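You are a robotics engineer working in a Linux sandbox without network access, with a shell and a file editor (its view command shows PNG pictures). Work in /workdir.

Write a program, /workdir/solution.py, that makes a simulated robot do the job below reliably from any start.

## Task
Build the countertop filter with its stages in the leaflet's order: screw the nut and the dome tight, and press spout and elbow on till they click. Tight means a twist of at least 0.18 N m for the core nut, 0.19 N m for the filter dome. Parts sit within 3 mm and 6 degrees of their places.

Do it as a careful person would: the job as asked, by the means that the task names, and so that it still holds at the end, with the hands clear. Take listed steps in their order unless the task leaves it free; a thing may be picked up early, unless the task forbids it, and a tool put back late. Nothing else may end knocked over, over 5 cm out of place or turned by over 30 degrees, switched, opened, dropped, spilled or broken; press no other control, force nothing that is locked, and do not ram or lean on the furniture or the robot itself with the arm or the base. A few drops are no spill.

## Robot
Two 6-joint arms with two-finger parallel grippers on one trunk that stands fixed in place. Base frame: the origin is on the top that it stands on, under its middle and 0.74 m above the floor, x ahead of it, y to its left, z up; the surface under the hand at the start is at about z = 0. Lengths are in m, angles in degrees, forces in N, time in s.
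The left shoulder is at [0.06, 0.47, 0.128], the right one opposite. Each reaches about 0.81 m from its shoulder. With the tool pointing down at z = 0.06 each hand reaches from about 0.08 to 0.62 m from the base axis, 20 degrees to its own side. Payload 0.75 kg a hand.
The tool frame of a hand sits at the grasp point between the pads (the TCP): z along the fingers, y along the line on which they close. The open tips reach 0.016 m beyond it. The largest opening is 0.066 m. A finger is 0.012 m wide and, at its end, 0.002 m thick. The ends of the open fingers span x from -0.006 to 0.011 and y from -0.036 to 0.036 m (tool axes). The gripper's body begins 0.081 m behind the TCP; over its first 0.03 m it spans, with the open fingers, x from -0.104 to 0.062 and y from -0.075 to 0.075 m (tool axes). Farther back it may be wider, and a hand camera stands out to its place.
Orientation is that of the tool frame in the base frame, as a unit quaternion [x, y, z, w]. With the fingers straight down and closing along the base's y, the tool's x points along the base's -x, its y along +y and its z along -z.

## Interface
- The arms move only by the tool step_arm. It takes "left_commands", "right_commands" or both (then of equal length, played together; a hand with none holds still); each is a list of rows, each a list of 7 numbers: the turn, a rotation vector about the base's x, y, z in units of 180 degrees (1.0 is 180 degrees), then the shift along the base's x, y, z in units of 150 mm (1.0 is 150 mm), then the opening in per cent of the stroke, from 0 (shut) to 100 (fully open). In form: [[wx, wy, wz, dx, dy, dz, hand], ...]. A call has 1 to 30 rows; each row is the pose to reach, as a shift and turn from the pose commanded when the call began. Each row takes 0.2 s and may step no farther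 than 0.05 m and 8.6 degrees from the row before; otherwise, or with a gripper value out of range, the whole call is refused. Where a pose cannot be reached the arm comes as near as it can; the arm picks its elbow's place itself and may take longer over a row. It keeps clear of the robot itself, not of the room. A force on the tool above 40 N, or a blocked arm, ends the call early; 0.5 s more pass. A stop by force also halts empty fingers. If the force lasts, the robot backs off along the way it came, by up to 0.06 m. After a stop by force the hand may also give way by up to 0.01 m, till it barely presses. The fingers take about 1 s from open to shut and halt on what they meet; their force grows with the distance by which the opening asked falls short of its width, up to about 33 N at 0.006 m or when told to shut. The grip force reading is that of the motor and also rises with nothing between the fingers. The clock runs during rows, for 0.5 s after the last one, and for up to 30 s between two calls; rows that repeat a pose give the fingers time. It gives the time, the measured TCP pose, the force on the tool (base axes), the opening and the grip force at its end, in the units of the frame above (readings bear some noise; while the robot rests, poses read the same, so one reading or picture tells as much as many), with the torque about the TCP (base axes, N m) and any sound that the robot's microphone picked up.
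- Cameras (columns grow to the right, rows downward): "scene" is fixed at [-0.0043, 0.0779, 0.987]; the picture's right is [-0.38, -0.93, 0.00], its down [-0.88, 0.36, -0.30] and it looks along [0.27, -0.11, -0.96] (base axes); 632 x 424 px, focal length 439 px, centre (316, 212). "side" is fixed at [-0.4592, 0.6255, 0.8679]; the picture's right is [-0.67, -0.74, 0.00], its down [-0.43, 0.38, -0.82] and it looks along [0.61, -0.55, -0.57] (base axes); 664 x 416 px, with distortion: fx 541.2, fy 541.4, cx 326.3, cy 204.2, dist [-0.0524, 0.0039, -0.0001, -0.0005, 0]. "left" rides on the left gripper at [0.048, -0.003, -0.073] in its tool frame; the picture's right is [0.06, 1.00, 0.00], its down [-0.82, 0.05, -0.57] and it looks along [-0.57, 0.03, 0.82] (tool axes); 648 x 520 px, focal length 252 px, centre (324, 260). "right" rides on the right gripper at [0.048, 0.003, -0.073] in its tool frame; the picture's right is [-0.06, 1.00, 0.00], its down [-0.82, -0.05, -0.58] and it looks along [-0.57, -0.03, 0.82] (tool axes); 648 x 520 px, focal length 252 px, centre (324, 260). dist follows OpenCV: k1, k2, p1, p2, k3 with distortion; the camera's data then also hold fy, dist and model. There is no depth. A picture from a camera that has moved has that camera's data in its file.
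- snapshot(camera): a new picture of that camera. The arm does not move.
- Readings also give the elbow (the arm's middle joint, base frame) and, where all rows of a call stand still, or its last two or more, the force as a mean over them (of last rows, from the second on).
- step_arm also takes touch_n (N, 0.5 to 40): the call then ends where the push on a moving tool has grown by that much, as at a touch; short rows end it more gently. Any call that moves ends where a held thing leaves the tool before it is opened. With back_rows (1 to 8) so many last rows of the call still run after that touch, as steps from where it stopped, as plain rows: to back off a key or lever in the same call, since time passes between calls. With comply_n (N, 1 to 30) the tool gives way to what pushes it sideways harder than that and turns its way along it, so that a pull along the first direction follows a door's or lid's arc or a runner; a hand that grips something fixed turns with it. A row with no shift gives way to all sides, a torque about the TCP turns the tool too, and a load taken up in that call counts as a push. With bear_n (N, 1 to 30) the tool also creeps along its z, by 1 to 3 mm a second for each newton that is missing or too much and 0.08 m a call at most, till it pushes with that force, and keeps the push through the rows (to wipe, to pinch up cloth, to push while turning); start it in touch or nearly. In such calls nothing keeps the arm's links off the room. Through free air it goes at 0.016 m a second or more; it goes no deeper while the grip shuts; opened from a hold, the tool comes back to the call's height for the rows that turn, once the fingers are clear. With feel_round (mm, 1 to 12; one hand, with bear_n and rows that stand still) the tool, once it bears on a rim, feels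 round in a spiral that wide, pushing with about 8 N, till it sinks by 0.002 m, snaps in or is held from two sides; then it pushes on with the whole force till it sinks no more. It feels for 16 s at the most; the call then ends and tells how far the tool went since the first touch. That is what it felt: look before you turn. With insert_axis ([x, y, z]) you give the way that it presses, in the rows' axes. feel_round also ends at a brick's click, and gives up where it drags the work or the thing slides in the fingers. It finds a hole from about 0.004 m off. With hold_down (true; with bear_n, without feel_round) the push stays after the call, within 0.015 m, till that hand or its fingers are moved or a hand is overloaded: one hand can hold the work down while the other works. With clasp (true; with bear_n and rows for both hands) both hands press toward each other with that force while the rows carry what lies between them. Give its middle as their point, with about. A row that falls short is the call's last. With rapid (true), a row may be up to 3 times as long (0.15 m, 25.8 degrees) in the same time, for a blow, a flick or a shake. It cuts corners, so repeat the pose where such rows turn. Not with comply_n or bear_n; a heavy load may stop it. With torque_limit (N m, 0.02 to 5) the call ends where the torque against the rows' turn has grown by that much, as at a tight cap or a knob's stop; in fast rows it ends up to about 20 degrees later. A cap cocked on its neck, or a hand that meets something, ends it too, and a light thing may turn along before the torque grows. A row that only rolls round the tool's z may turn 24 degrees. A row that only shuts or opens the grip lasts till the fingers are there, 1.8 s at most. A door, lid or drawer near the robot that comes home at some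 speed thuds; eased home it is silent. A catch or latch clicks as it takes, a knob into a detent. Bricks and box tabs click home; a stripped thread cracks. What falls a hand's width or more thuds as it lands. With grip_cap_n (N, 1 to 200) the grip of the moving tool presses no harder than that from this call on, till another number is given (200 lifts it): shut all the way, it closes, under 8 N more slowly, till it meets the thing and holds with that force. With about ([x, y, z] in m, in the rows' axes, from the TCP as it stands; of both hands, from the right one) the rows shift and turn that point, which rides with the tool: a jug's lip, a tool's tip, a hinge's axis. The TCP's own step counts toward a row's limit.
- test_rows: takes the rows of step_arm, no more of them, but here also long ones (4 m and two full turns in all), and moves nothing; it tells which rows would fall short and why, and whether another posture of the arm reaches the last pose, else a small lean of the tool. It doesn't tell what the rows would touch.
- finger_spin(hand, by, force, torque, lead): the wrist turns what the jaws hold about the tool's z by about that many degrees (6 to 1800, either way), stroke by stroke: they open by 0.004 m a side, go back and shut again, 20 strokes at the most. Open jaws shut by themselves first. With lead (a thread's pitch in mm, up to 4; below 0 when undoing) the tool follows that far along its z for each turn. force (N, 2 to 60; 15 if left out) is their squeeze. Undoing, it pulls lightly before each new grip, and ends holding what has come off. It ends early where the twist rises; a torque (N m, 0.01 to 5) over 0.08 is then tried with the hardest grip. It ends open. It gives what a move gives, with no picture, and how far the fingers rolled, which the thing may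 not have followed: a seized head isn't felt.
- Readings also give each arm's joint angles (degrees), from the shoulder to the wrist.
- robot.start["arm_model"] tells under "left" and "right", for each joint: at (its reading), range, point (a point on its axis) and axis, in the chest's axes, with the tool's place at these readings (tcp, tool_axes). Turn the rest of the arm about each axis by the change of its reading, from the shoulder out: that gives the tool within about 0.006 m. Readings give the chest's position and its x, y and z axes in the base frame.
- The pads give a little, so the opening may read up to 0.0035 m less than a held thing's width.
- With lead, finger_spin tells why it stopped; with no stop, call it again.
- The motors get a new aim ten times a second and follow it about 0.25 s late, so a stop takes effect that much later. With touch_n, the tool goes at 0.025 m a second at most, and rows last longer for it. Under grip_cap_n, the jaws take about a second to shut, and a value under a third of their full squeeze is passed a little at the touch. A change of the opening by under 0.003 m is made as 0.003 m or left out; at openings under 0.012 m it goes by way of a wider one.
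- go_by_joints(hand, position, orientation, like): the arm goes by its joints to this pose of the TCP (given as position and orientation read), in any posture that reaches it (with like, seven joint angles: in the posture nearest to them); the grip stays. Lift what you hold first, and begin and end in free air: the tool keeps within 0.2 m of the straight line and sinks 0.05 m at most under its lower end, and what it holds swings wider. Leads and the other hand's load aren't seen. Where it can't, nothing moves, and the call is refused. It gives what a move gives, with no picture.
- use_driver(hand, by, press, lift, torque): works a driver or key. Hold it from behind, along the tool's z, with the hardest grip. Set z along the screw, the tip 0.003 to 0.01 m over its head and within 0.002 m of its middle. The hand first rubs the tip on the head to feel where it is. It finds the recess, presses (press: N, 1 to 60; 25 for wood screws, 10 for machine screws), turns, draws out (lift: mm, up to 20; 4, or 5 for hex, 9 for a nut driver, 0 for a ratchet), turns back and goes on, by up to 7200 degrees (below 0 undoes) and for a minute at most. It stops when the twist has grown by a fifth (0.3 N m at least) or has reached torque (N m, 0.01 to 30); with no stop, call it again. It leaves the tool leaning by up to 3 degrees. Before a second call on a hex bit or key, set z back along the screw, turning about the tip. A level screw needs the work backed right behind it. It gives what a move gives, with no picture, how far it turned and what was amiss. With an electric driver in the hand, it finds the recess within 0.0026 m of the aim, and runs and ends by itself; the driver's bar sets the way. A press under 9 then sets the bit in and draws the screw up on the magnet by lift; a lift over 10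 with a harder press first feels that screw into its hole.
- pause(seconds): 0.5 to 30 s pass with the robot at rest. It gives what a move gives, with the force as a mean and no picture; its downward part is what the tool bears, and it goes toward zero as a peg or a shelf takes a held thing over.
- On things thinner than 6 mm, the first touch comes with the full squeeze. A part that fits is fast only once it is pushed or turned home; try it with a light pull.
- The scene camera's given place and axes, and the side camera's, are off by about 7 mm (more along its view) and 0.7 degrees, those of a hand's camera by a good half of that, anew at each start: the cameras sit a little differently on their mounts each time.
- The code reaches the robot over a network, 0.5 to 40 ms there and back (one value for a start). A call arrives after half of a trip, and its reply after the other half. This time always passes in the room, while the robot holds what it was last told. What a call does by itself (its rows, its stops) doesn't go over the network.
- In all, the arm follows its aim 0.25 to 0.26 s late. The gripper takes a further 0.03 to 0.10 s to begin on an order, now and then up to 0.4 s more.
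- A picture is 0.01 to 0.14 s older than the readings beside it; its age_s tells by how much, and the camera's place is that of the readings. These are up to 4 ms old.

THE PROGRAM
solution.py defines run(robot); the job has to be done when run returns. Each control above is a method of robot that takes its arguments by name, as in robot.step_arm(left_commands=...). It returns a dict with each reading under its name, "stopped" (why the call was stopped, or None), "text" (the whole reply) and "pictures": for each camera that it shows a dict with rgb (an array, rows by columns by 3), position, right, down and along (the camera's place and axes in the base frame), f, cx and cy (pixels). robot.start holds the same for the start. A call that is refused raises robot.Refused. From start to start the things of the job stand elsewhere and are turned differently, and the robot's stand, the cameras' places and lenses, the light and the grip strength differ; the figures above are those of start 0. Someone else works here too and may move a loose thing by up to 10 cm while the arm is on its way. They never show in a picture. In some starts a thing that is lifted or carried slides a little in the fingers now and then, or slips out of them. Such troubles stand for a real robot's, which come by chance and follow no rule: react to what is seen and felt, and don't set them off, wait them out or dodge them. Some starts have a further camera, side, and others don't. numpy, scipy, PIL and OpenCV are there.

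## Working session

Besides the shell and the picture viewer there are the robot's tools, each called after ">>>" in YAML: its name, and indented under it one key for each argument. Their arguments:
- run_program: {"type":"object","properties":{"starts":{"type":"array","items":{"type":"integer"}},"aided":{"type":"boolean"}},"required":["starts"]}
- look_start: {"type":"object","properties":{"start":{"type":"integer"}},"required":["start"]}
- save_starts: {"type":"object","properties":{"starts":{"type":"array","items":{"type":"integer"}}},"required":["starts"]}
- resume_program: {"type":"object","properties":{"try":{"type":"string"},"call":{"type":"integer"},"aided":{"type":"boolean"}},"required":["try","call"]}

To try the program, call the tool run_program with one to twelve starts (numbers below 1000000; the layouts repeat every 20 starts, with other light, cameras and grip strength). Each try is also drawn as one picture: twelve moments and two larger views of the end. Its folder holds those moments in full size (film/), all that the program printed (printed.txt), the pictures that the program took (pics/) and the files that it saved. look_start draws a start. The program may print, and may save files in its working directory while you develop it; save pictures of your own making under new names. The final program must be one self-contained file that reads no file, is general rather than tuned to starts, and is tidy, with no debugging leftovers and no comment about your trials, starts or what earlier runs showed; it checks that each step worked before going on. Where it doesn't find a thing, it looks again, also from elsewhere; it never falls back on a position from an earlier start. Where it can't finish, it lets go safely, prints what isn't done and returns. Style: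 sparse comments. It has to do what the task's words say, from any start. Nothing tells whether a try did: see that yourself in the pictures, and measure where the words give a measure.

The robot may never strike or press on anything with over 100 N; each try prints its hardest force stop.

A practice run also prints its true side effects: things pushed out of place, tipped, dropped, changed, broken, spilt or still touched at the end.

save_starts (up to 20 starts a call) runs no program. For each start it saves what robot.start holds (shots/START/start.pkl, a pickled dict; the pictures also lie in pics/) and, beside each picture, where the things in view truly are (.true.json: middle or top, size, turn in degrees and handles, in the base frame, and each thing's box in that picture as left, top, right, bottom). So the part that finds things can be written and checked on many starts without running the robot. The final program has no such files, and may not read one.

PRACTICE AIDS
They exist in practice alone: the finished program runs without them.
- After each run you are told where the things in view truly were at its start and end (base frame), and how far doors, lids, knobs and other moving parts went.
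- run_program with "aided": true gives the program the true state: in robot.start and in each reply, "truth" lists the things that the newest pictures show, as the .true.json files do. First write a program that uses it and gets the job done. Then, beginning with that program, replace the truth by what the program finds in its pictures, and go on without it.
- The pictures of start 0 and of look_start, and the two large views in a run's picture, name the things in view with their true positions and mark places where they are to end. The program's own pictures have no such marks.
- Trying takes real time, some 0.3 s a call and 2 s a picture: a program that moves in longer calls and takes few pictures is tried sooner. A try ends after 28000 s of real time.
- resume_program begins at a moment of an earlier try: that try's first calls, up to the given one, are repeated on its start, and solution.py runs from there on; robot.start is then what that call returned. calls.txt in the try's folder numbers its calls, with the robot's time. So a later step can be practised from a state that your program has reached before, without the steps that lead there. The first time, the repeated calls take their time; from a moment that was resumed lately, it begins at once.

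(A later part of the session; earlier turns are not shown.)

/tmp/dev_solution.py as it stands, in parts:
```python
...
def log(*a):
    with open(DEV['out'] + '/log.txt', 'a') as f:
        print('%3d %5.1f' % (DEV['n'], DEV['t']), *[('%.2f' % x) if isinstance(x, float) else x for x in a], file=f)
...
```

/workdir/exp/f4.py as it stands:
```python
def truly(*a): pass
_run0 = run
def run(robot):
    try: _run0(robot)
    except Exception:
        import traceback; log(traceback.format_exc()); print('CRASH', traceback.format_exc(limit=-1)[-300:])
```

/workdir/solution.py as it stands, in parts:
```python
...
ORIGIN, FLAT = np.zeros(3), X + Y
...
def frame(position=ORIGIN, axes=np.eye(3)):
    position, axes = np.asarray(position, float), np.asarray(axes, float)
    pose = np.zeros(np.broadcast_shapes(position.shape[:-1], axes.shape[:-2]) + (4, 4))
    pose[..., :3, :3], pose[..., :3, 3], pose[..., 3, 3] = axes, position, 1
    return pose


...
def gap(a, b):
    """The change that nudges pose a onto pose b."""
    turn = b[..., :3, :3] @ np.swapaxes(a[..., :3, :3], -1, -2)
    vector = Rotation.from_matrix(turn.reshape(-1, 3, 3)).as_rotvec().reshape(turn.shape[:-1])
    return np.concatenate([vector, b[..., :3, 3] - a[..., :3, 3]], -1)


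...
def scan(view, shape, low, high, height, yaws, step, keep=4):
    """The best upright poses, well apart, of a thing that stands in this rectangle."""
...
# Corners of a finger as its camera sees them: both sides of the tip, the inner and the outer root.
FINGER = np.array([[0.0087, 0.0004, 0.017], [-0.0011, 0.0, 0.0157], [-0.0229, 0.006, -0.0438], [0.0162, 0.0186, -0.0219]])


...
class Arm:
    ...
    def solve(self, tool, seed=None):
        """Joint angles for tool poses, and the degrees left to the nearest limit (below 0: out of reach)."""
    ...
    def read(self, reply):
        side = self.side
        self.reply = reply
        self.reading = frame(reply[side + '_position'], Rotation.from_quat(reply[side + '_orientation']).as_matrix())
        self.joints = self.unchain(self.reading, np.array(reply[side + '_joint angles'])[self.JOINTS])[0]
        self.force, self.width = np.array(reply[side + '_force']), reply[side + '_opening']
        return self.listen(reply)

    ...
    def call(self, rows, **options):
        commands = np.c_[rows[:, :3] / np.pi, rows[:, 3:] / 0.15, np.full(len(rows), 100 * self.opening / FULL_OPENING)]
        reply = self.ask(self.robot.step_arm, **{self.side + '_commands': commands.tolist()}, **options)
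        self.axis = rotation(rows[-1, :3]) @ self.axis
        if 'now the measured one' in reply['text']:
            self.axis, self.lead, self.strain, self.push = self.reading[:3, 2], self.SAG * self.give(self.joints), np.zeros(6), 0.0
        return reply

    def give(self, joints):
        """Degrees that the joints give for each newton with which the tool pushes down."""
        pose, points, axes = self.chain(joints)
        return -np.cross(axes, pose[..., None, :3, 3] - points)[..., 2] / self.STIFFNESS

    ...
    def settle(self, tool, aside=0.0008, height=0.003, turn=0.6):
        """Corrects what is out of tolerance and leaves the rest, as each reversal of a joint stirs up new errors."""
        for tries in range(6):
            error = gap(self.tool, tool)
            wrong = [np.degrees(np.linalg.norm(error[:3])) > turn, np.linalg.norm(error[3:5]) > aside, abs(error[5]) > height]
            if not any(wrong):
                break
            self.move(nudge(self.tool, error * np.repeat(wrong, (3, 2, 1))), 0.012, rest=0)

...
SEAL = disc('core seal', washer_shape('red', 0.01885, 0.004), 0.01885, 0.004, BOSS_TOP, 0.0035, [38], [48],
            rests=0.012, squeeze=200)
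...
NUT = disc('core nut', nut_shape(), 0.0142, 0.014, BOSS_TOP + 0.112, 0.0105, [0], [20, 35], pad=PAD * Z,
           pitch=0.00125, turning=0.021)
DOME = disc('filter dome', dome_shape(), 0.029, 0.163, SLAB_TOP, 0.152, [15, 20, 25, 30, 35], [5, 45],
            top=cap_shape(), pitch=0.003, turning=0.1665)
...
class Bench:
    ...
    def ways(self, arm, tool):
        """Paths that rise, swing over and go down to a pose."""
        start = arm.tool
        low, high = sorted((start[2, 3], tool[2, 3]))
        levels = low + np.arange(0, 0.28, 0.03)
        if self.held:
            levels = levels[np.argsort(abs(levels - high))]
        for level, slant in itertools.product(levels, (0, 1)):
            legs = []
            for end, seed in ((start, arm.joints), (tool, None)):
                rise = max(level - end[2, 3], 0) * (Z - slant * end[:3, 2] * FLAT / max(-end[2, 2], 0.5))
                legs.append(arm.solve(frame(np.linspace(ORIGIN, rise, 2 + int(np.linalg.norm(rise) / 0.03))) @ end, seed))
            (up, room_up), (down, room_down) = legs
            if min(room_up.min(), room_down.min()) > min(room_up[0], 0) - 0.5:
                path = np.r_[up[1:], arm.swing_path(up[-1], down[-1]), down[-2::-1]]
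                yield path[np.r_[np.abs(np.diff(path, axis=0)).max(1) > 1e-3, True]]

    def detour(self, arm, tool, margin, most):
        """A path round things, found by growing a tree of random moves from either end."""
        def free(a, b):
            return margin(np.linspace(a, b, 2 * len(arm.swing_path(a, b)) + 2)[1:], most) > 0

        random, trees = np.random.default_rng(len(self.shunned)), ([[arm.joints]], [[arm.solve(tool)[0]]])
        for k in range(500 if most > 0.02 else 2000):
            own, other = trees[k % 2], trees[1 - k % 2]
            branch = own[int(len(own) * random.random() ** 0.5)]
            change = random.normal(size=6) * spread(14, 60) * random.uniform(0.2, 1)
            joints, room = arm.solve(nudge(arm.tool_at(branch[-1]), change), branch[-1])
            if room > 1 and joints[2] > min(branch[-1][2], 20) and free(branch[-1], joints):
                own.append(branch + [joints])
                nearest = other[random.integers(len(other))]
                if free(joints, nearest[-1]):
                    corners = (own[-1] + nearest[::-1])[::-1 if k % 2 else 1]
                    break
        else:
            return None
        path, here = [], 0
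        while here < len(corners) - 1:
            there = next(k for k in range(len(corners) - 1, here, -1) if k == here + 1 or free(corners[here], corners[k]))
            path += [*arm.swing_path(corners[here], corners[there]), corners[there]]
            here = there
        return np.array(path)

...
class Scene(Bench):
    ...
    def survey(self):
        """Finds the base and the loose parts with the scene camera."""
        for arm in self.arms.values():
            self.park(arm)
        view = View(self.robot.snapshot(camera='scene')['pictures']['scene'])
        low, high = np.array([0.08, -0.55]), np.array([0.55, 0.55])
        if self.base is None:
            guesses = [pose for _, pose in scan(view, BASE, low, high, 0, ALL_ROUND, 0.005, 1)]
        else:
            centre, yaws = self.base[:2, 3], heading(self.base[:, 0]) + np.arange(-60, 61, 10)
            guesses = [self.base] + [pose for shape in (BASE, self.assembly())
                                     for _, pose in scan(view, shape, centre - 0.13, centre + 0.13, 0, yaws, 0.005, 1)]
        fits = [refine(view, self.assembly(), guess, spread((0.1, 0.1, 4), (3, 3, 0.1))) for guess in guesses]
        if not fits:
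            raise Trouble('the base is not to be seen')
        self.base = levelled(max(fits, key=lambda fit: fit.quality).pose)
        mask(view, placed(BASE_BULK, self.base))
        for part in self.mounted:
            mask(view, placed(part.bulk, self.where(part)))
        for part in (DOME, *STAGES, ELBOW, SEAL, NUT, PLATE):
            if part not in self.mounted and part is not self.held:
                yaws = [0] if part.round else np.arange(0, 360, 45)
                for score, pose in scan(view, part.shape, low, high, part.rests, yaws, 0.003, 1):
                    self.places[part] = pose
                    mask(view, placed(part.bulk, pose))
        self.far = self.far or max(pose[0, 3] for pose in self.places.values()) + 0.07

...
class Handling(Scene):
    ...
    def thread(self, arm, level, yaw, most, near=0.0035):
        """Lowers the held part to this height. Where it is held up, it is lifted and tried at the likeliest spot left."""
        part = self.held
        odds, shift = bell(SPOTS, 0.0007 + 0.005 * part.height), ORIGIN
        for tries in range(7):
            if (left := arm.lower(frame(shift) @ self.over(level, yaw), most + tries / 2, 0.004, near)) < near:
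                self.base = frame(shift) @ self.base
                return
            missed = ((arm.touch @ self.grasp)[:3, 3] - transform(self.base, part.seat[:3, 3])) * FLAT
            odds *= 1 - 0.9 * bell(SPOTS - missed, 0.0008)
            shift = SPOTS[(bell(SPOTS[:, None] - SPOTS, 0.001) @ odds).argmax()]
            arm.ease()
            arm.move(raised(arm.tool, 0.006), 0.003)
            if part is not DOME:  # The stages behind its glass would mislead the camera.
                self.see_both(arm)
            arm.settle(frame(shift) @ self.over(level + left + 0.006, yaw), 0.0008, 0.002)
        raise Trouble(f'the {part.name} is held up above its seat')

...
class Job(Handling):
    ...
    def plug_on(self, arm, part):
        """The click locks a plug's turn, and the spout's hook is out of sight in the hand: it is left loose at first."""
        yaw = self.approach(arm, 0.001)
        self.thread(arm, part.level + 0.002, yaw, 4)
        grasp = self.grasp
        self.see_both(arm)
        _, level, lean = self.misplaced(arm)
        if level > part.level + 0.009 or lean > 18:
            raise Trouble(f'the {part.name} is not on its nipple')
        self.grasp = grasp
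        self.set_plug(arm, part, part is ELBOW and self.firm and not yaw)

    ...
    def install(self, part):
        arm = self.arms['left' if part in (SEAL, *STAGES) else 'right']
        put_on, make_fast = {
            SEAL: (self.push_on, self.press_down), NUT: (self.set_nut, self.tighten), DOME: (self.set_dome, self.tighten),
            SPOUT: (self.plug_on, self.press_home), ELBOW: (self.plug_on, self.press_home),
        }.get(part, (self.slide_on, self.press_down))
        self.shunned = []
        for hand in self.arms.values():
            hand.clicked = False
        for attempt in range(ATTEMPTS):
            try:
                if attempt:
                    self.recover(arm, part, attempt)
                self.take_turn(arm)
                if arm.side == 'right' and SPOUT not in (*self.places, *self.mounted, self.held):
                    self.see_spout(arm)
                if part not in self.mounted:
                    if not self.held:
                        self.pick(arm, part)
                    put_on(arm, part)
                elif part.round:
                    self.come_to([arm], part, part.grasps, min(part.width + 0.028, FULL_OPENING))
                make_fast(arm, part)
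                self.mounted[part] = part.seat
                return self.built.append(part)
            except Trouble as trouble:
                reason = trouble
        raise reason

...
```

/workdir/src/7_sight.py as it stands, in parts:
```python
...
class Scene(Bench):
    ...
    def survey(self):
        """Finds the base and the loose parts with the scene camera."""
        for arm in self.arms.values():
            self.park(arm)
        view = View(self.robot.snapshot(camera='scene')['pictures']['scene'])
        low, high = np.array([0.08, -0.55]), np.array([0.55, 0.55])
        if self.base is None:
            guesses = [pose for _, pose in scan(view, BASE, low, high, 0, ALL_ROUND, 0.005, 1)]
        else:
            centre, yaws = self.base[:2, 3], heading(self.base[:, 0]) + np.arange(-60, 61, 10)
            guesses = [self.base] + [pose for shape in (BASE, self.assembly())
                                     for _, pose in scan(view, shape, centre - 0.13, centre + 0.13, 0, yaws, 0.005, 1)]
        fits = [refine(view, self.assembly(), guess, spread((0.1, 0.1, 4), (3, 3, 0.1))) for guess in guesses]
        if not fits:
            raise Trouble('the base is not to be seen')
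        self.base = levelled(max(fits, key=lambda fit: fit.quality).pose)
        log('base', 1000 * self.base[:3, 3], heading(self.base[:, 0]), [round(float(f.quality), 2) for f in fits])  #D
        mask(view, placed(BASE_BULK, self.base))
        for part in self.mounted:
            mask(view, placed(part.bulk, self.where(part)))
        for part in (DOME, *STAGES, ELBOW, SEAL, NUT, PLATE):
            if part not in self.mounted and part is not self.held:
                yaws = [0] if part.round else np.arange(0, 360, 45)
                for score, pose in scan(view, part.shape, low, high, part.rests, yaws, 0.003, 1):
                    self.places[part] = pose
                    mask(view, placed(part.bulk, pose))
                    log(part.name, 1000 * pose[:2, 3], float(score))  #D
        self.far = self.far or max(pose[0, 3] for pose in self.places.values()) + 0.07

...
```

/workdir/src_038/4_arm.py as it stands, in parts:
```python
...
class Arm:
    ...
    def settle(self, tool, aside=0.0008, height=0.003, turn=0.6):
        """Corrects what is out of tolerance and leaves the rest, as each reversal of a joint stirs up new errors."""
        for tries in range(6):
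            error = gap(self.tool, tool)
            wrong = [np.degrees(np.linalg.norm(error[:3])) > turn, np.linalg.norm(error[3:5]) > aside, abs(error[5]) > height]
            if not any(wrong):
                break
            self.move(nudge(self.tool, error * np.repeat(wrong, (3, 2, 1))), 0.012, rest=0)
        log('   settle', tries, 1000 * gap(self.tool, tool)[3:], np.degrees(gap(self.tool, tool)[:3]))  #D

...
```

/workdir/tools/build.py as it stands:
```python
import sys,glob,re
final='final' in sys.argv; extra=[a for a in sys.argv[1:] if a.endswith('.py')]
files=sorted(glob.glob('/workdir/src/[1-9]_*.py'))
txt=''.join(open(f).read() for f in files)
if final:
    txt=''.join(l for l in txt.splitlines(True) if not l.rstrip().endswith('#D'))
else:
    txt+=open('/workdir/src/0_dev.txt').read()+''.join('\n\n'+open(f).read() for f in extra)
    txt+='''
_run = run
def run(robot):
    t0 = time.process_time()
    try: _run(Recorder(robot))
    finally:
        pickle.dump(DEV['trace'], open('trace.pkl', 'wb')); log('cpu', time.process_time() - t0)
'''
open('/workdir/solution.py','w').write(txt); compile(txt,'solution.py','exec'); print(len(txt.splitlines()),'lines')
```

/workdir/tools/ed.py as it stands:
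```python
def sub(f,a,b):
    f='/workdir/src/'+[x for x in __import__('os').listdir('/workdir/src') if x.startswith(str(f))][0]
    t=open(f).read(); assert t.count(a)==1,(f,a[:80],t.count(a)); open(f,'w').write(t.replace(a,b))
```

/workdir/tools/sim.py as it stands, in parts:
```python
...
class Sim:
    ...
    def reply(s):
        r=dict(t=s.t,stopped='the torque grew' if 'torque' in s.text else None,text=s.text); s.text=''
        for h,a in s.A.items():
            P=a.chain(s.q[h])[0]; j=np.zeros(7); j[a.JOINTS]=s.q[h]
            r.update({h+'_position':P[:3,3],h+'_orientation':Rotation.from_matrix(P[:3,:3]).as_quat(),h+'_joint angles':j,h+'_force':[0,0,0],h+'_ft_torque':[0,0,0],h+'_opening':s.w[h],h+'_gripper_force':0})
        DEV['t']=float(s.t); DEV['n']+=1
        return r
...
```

```bash
cd /workdir; cat tools/ed.py; cat > /tmp/e.py <<'EOF'
exec(open('/workdir/tools/ed.py').read())
sub(4, "FINGER = np.array([[0.0087, 0.0004, 0.017], [-0.0011, 0.0, 0.0157], [-0.0229, 0.006, -0.0438], [0.0162, 0.0186, -0.0219]])",
 "FINGER = np.array([[0.0087, 0.0004, 0.017], [-0.0011, 0.0, 0.0157],\n                   [-0.0229, 0.006, -0.0438], [0.0162, 0.0186, -0.0219]])")
sub(4, "            self.axis, self.lead, self.strain, self.push = self.reading[:3, 2], self.SAG * self.give(self.joints), np.zeros(6), 0.0\n",
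 "            self.axis, self.lead = self.reading[:3, 2], self.SAG * self.give(self.joints)\n            self.strain, self.push = np.zeros(6), 0.0\n")
sub(4, """        for tries in range(6):
            error = gap(self.tool, tool)
            wrong = [np.degrees(np.linalg.norm(error[:3])) > turn, np.linalg.norm(error[3:5]) > aside, abs(error[5]) > height]
""", """        for _ in range(6):
            error = gap(self.tool, tool)
            wrong = [np.degrees(np.linalg.norm(error[:3])) > turn, np.linalg.norm(error[3:5]) > aside,
                     abs(error[5]) > height]
""")
sub(4, "log('   settle', tries,", "log('   settle', _,")
sub(4, "        self.reply = reply\n", "        self.reply, self.force = reply, np.array(reply[side + '_force'])  #D\n")
sub(4, "        self.force, self.width = np.array(reply[side + '_force']), reply[side + '_opening']\n", "        self.width = reply[side + '_opening']\n")
sub(6, "                legs.append(arm.solve(frame(np.linspace(ORIGIN, rise, 2 + int(np.linalg.norm(rise) / 0.03))) @ end, seed))\n",
 "                shifts = np.linspace(ORIGIN, rise, 2 + int(np.linalg.norm(rise) / 0.03))\n                legs.append(arm.solve(frame(shifts) @ end, seed))\n")
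sub(6, "            there = next(k for k in range(len(corners) - 1, here, -1) if k == here + 1 or free(corners[here], corners[k]))\n",
 "            there = next((k for k in range(len(corners) - 1, here + 1, -1) if free(corners[here], corners[k])), here + 1)\n")
sub(7, "for score, pose in scan(view, part.shape, low, high, part.rests, yaws, 0.003, 1):", "for _, pose in scan(view, part.shape, low, high, part.rests, yaws, 0.003, 1):")
sub(7, "float(score))  #D", "float(_))  #D")
sub(8, "Lowers the held part to this height. Where it is held up, it is lifted and tried at the likeliest spot left.", "Lowers the held part to this height. If held up, it is lifted and tried at the likeliest spot left.")
sub(9, "The click locks a plug's turn, and the spout's hook is out of sight in the hand: it is left loose at first.", "The click locks a plug's turn, and the held spout's hook is out of sight: it is left loose at first.")
sub(9, """            SEAL: (self.push_on, self.press_down), NUT: (self.set_nut, self.tighten), DOME: (self.set_dome, self.tighten),
""", """            SEAL: (self.push_on, self.press_down),
            NUT: (self.set_nut, self.tighten), DOME: (self.set_dome, self.tighten),
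""")
EOF
python3 /tmp/e.py; python3 tools/build.py final; python3 tools/lint.py solution.py; cat src/1*; cat src/3*
```

```text
def sub(f,a,b):
    f='/workdir/src/'+[x for x in __import__('os').listdir('/workdir/src') if x.startswith(str(f))][0]
    t=open(f).read(); assert t.count(a)==1,(f,a[:80],t.count(a)); open(f,'w').write(t.replace(a,b))
1763 lines
unused def run
attrs never read set()
globals once ['run']
long lines [(1035, 121)]
"""Builds the countertop filter: seal, five stages, plate, nut, dome, spout and inlet elbow.

Poses are 4 x 4 matrices in the base frame. Lengths are in m, angles in degrees.
"""
import itertools

import cv2
import numpy as np
from scipy.optimize import least_squares
from scipy.spatial.transform import Rotation

X, Y, Z = np.eye(3)
ORIGIN, FLAT = np.zeros(3), X + Y


class Trouble(Exception):
    """A step did not work out."""


def unit(v):
    return v / (np.linalg.norm(v, axis=-1, keepdims=True) + 1e-12)


def frame(position=ORIGIN, axes=np.eye(3)):
    position, axes = np.asarray(position, float), np.asarray(axes, float)
    pose = np.zeros(np.broadcast_shapes(position.shape[:-1], axes.shape[:-2]) + (4, 4))
    pose[..., :3, :3], pose[..., :3, 3], pose[..., 3, 3] = axes, position, 1
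    return pose


def rotation(vector):
    vector = np.asarray(vector, float)
    matrices = Rotation.from_rotvec(vector.reshape(-1, 3)).as_matrix()
    return matrices.reshape(vector.shape[:-1] + (3, 3))


def turned(axis, degrees):
    return frame(ORIGIN, rotation(np.radians(degrees)[..., None] * axis))


def inverse(pose):
    return np.linalg.inv(pose)


def rotate(pose, vectors):
    return vectors @ np.swapaxes(pose[..., :3, :3], -1, -2)


def transform(pose, points):
    return rotate(pose, points) + (pose[..., None, :3, 3] if np.ndim(points) > 1 else pose[..., :3, 3])


def nudge(pose, change):
    """Turns a pose about its own origin by change[:3] (radians) and shifts it by change[3:]."""
    change = np.asarray(change, float)
    return frame(pose[..., :3, 3] + change[..., 3:], rotation(change[..., :3]) @ pose[..., :3, :3])


def gap(a, b):
    """The change that nudges pose a onto pose b."""
    turn = b[..., :3, :3] @ np.swapaxes(a[..., :3, :3], -1, -2)
    vector = Rotation.from_matrix(turn.reshape(-1, 3, 3)).as_rotvec().reshape(turn.shape[:-1])
    return np.concatenate([vector, b[..., :3, 3] - a[..., :3, 3]], -1)


def raised(pose, height):
    return frame(height * Z) @ pose


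def heading(vector):
    return np.degrees(np.arctan2(vector[..., 1], vector[..., 0]))


def facing(tool):
    """The yaw of a hand whose fingers close on a level line."""
    return heading(tool[..., :, 1]) - 90


def angle(a, b):
    return np.degrees(np.arccos(np.clip((unit(a) * unit(b)).sum(-1), -1, 1)))


def wrap(degrees):
    return (degrees + 180) % 360 - 180


def upright(position, yaw=0.0):
    return frame(position) @ turned(Z, yaw)


def pointing(position, yaw, lean):
    """A tool pose with the fingers down, leant so that they point along yaw with the camera low."""
    return upright(position, yaw) @ turned(Y, 180.0 - np.asarray(lean))


def placed(solids, pose):
    return [(*transform(pose, np.array([a, b])), radius) for a, b, radius in solids]


def distance(points, solids):
    """The least distance of each set of points from these cylinders."""
    least = np.full(points.shape[:-2], np.inf)
    for a, b, radius in solids:
        axis, length = unit(b - a), np.linalg.norm(b - a)
        along = (points - a) @ axis
        aside = np.sqrt(np.maximum(((points - a) ** 2).sum(-1) - along ** 2, 0)) - radius
        beyond = np.abs(along - length / 2) - length / 2
        apart = np.hypot(np.maximum(aside, 0), np.maximum(beyond, 0)) + np.minimum(np.maximum(aside, beyond), 0)
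        least = np.minimum(least, apart.min(-1))
    return least


def spread(turn, shift):
    """Standard deviations of a pose, from degrees and millimetres (one number or three)."""
    return np.r_[np.radians(turn) * np.ones(3), np.asarray(shift) / 1000 * np.ones(3)]


class View:
    """One picture, with the pose of its camera (x right, y down, z along)."""

    def __init__(self, picture):
        axes = np.c_[picture['right'], picture['down'], picture['along']]
        self.place = frame(picture['position'], Rotation.from_matrix(axes).as_matrix())
        self.focal, self.centre = picture['f'], np.array([picture['cx'], picture['cy']]) - 0.5
        self.image = cv2.GaussianBlur(picture['rgb'].astype(np.float32), (0, 0), 0.7)
        self.free = np.zeros(self.image.shape[:2], bool)
        self.free[4:-4, 4:-4] = True
        self.cache = {}

    def pixels(self, points):
        """Projects points that are given in the camera's own frame."""
        return points[..., :2] / np.maximum(points[..., 2:], 1e-3) * self.focal + self.centre

    def project(self, points):
        return self.pixels(transform(inverse(self.place), points))

    def index(self, pixels):
        rows, columns = self.free.shape
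        return (np.clip(pixels[..., 1] + 0.5, 0, rows - 1).astype(int),
                np.clip(pixels[..., 0] + 0.5, 0, columns - 1).astype(int))

    def cover(self, points, margin=3):
        """Leaves out the part of the picture that lies behind the hull of these points."""
        mask = np.zeros(self.free.shape, np.uint8)
        hull = cv2.convexHull(np.clip(self.project(points), -5000, 5000).astype(np.int32))
        cv2.fillConvexPoly(mask, hull, 1)
        self.free &= cv2.dilate(mask, np.ones((2 * margin + 1,) * 2, np.uint8)) == 0

    def edge_field(self, blur):
        """Edge strength (0 to 1) times the unit number at twice the angle of the edge's normal."""
        if blur not in self.cache:
            smooth = cv2.GaussianBlur(self.image, (0, 0), blur)
            slope = cv2.Sobel(smooth, cv2.CV_32F, 1, 0) + 1j * cv2.Sobel(smooth, cv2.CV_32F, 0, 1)
            field = (slope ** 2).sum(2) * (blur * 0.31 / (smooth.mean(2) + 25)) ** 2
            self.cache[blur] = (field / (np.abs(field) + 0.02)).astype(np.complex64)
        return self.cache[blur]

    def likeness(self, colour):
        if colour not in self.cache:
            red, green, blue = np.moveaxis(np.log(cv2.GaussianBlur(self.image, (0, 0), 1.0) + 10), 2, 0)
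            mean, tolerance = np.float32(COLOURS[colour])
            off = (np.dstack([red - green, blue - green, green]) - mean) / tolerance
            self.cache[colour] = 1 / (1 + (off ** 2).sum(2) / 6) ** 3
        return self.cache[colour]


def outline(edges, local):
    """Edge points, normals of their planes of sight and visibility, in the camera's frame."""
    points = transform(local, edges[:, :3])
    across = unit(np.cross(points, rotate(local, edges[:, 3:6])))
    sight = unit(points)
    shows = points[..., 2] > 0.015
    for normal in (edges[:, 6:9], edges[:, 9:12]):
        shows &= (rotate(local, normal) * sight).sum(-1) < 0.96 - np.linalg.norm(normal, axis=1)
    sine = np.minimum(edges[:, 12:] / np.linalg.norm(points, axis=-1, keepdims=True), 0.9)
    return points + edges[:, 12:] * (across * np.sqrt(1 - sine ** 2) - sight * sine), across, shows


def hidden(points, eye, solids):
    steps = np.r_[0.002:0.02:0.002, 0.02:0.16:0.004][:, None, None]
    samples = points + steps * unit(eye - points)
    behind = np.zeros(len(points), bool)
    for a, b, radius in solids:
        axis = unit(b - a)
        along = (samples - a) @ axis
        aside = np.linalg.norm(samples - a - along[..., None] * axis, axis=-1)
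        behind |= ((along > 3e-4) & (along < np.linalg.norm(b - a) - 3e-4) & (aside < radius - 6e-4)).any(0)
    return behind


def colour_match(view, shape, poses):
    local = (inverse(view.place) @ poses).astype(np.float32)
    total = np.ones(len(poses))
    for colour, spots in shape.spots.items():
        points = transform(local, spots[:, :3])
        at = view.index(view.pixels(points))
        seen = ((rotate(local, spots[:, 3:]) * unit(points)).sum(-1) < -0.15) & view.free[at]
        total *= ((view.likeness(colour)[at] * seen).sum(1) + 0.25) / (seen.sum(1) + 1)
    return total ** (1 / max(len(shape.spots), 1))


def edge_match(view, edges, poses, blur):
    scores = []
    for chunk in np.array_split(poses, 1 + len(poses) * len(edges) // 200000):
        points, across, shows = outline(edges.astype(np.float32), (inverse(view.place) @ chunk).astype(np.float32))
        at = view.index(view.pixels(points))
        normal = unit(across[..., :2])
        agree = (view.edge_field(blur)[at] * (normal[..., 0] - 1j * normal[..., 1]) ** 2).real
        seen = shows & view.free[at]
        scores.append((agree * seen).sum(1) / np.maximum(seen.sum(1), 0.5 * shows.sum(1) + 1))
    return np.maximum(np.concatenate(scores), 0)


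def match(view, shape, poses, size, samples=100):
    """How well each of the poses fits the picture, overlooking errors of about this size."""
    shown = outline(shape.edges, inverse(view.place) @ poses[::1 + len(poses) // 12])[2].any(0)
    edges = np.random.default_rng(0).permutation(shape.edges[shown])[:samples]
    away = np.linalg.norm(poses[:, :3, 3].mean(0) - view.place[:3, 3])
    blur = float(np.clip(np.round(size * view.focal / away), 1, 5))
    colour, scores = colour_match(view, shape, poses), np.zeros(len(poses))
    likely = colour >= 0.35 * colour.max()
    scores[likely] = edge_match(view, edges, poses[likely], blur) * colour[likely]
    return scores


def search(view, shape, guess, sigma, count):
    """Likely poses about a guess, by random sampling in rounds that narrow down."""
    random = np.random.default_rng(0)
    changes, likely = np.zeros((1, 6)), []
    for scale, size in ((1, 0.002), (0.4, 0.0013), (0.15, 0.0007)):
        trials = changes[random.integers(len(changes), size=count)] + scale * random.normal(size=(count, 6))
        trials = np.r_[changes, trials]
        scores = match(view, shape, nudge(guess, trials * sigma), size) * np.exp(-0.01 * (trials ** 2).sum(1))
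        changes = trials[np.argsort(-scores)[:8]]
        likely = [*changes[:1 if likely else 3], *likely]
    return nudge(guess, np.array(likely) * sigma)


def nearest_edges(view, pixels, normals, width):
    """Offsets along the normals to the most likely edges, and those edges' contrast."""
    steps = np.arange(-width - 1.5, width + 1.6, 0.5)
    profile = 0
    for aside in (-1, 0, 1):
        grid = pixels[:, None] + steps[:, None] * normals[:, None] + aside * normals[:, None, ::-1] * [1, -1]
        profile += cv2.remap(view.image, grid.astype(np.float32), None, cv2.INTER_CUBIC,
                             borderMode=cv2.BORDER_REPLICATE) / 3
    slope = np.linalg.norm(profile[:, 2:] - profile[:, :-2], axis=2) / (profile.mean((1, 2))[:, None] + 25)
    before, here, after, steps = slope[:, :-2], slope[:, 1:-1], slope[:, 2:], steps[2:-2]
    merit = ((here >= before) & (here > after)) * np.sqrt(here) * np.exp(-0.5 * (steps / width) ** 2)
    best = np.arange(len(pixels)), merit.argmax(1)
    bend = np.minimum(before[best] - 2 * here[best] + after[best], -1e-9)
    offsets = steps[best[1]] + np.clip(0.25 * (before[best] - after[best]) / bend, -0.5, 0.5)
    return offsets, here[best] * (merit[best] > 0)


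FEW_EDGES = 40


class Fit:
    """A pose drawn onto the edges in a picture; quality is the share of edges that were found."""

    def __init__(self, view, shape, start, sigma, prior):
        self.pose, self.quality, self.colour, self.count = start, 0.0, 0.0, 0
        for width in (5, 3, 2, 2):
            if not (measured := self.measure(view, shape, width)):
                return
            slopes, offsets, weights = measured
            slopes, change = slopes * sigma, np.zeros(6)
            for k in range(6):
                scale = max(0.4, 0.5 * width * 0.7 ** k)
                robust = weights / (1 + ((offsets - slopes @ change) / scale) ** 2) ** 2 / 0.36
                normal = slopes.T @ (slopes * robust[:, None]) + np.eye(6)
                change = np.linalg.solve(normal, slopes.T @ (robust * offsets) + gap(self.pose, prior) / sigma)
            self.pose = nudge(self.pose, change * sigma)
        self.count = max(len(offsets), FEW_EDGES)
        self.quality = np.sum((np.abs(offsets - slopes @ change) < 1.0) & (weights > 0.08)) / self.count
        self.information = normal / np.outer(sigma, sigma)
        self.colour = colour_match(view, shape, self.pose[None])[0]

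    def measure(self, view, shape, width):
        local = inverse(view.place) @ self.pose
        points, across, seen = outline(shape.edges, local)
        pixels = view.pixels(points)
        seen &= view.free[view.index(pixels)]
        seen[seen] = ~hidden(transform(inverse(local), points[seen]), inverse(local)[:3, 3], shape.solids)
        if not seen.any():
            return None
        points, across = points[seen], across[seen]
        offsets, contrast = nearest_edges(view, pixels[seen], unit(across[:, :2]), width)
        gain = view.focal / points[:, 2] / np.linalg.norm(across[:, :2], axis=1)
        pull = rotate(view.place, across * gain[:, None])
        arms = transform(view.place, points) - self.pose[:3, 3]
        self.marks = getattr(self, 'marks', {}); self.marks[id(view)] = pixels[seen], offsets, contrast  #D
        fine = 1 / np.hypot(1, 1.5 * shape.roughness * gain)
        return np.c_[np.cross(arms, pull), pull] * fine[:, None], offsets * fine, np.clip(contrast / 0.12, 0, 1) ** 2


def refine(view, shape, guess, sigma, count=1500, slack=1):
    starts = [*search(view, shape, guess, sigma, count), guess]
    return max((Fit(view, shape, start, slack * sigma, guess) for start in starts), key=lambda fit: fit.quality)


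def locate(view, shape, guess, near, far, slack=1):
    """The fit near a guess or, if that is poor and there is a clearly better one, farther from it."""
    fit = refine(view, shape, guess, near, 1500, slack)
    if fit.quality < 0.7:
        other = refine(view, shape, guess, far, 8000, slack)
        if other.quality > max(fit.quality + 0.1, 0.7 * (fit.quality > 0.45)):
            log('   (wide search, near had %.2f)' % fit.quality)  #D
            return other
    return fit


def scan(view, shape, low, high, height, yaws, step, keep=4):
    """The best upright poses, well apart, of a thing that stands in this rectangle."""
    xs, ys = np.meshgrid(np.arange(low[0], high[0], step), np.arange(low[1], high[1], step))
    places = np.c_[xs.ravel(), ys.ravel(), np.full(xs.size, height)]
    middle = shape.edges[:, :3].mean(0)[2] * Z
    places = places[view.free[view.index(view.project(places + middle))]]
    if not len(places):
        return []
    poses = np.concatenate([upright(places, yaw) for yaw in yaws])
    if shape.spots:
        colour = np.concatenate([colour_match(view, shape, c) for c in np.array_split(poses, 1 + len(poses) // 20000)])
        poses = poses[np.argsort(-colour)[:20000]]
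    scores = match(view, shape, poses, step / 2, 110)
    found = []
    while len(found) < keep and scores.max() > 0:
        best = poses[scores.argmax()]
        found.append((scores.max(), best))
        scores[np.linalg.norm(poses[:, :3, 3] - best[:3, 3], axis=1) < 0.02] = 0
    return found
```

```bash
cd /workdir; cat > /tmp/e.py <<'EOF'
exec(open('/workdir/tools/ed.py').read())
sub(6, "            there = next((k for k in range(len(corners) - 1, here + 1, -1) if free(corners[here], corners[k])), here + 1)\n",
 "            farther = range(len(corners) - 1, here + 1, -1)\n            there = next((k for k in farther if free(corners[here], corners[k])), here + 1)\n")
EOF
python3 /tmp/e.py; python3 tools/build.py exp/f4.py; timeout 500 python3 tools/sim.py 3 17 2>&1 | tail -12; python3 tools/build.py final; python3 tools/lint.py solution.py; grep -n "log(\|note(\|DEV\|checkpoint\|truly\|tell(" solution.py
```

```text
1893 lines
3 calls 398 t 711 cpu 35 tight ['D357:34', 'D376:39', 'D388:43'] plans 3.07 9.16 []
17 calls 390 t 686 cpu 24 tight ['D362:32'] plans 3.95 3.94 []
1764 lines
unused def run
attrs never read set()
globals once ['run']
long lines []
118:# Colours as log(R/G), log(B/G), log(G), each with its tolerance.
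286:    """The spout below its hook. The blue band shows more truly than the chrome."""
354:            red, green, blue = np.moveaxis(np.log(cv2.GaussianBlur(self.image, (0, 0), 1.0) + 10), 2, 0)
1306:# Where a seat may truly be, about the place at which it is seen.
```

```bash
cd /workdir; cp -r src src_039; cp solution.py exp/final_039.py
```

```text
(no output)
```

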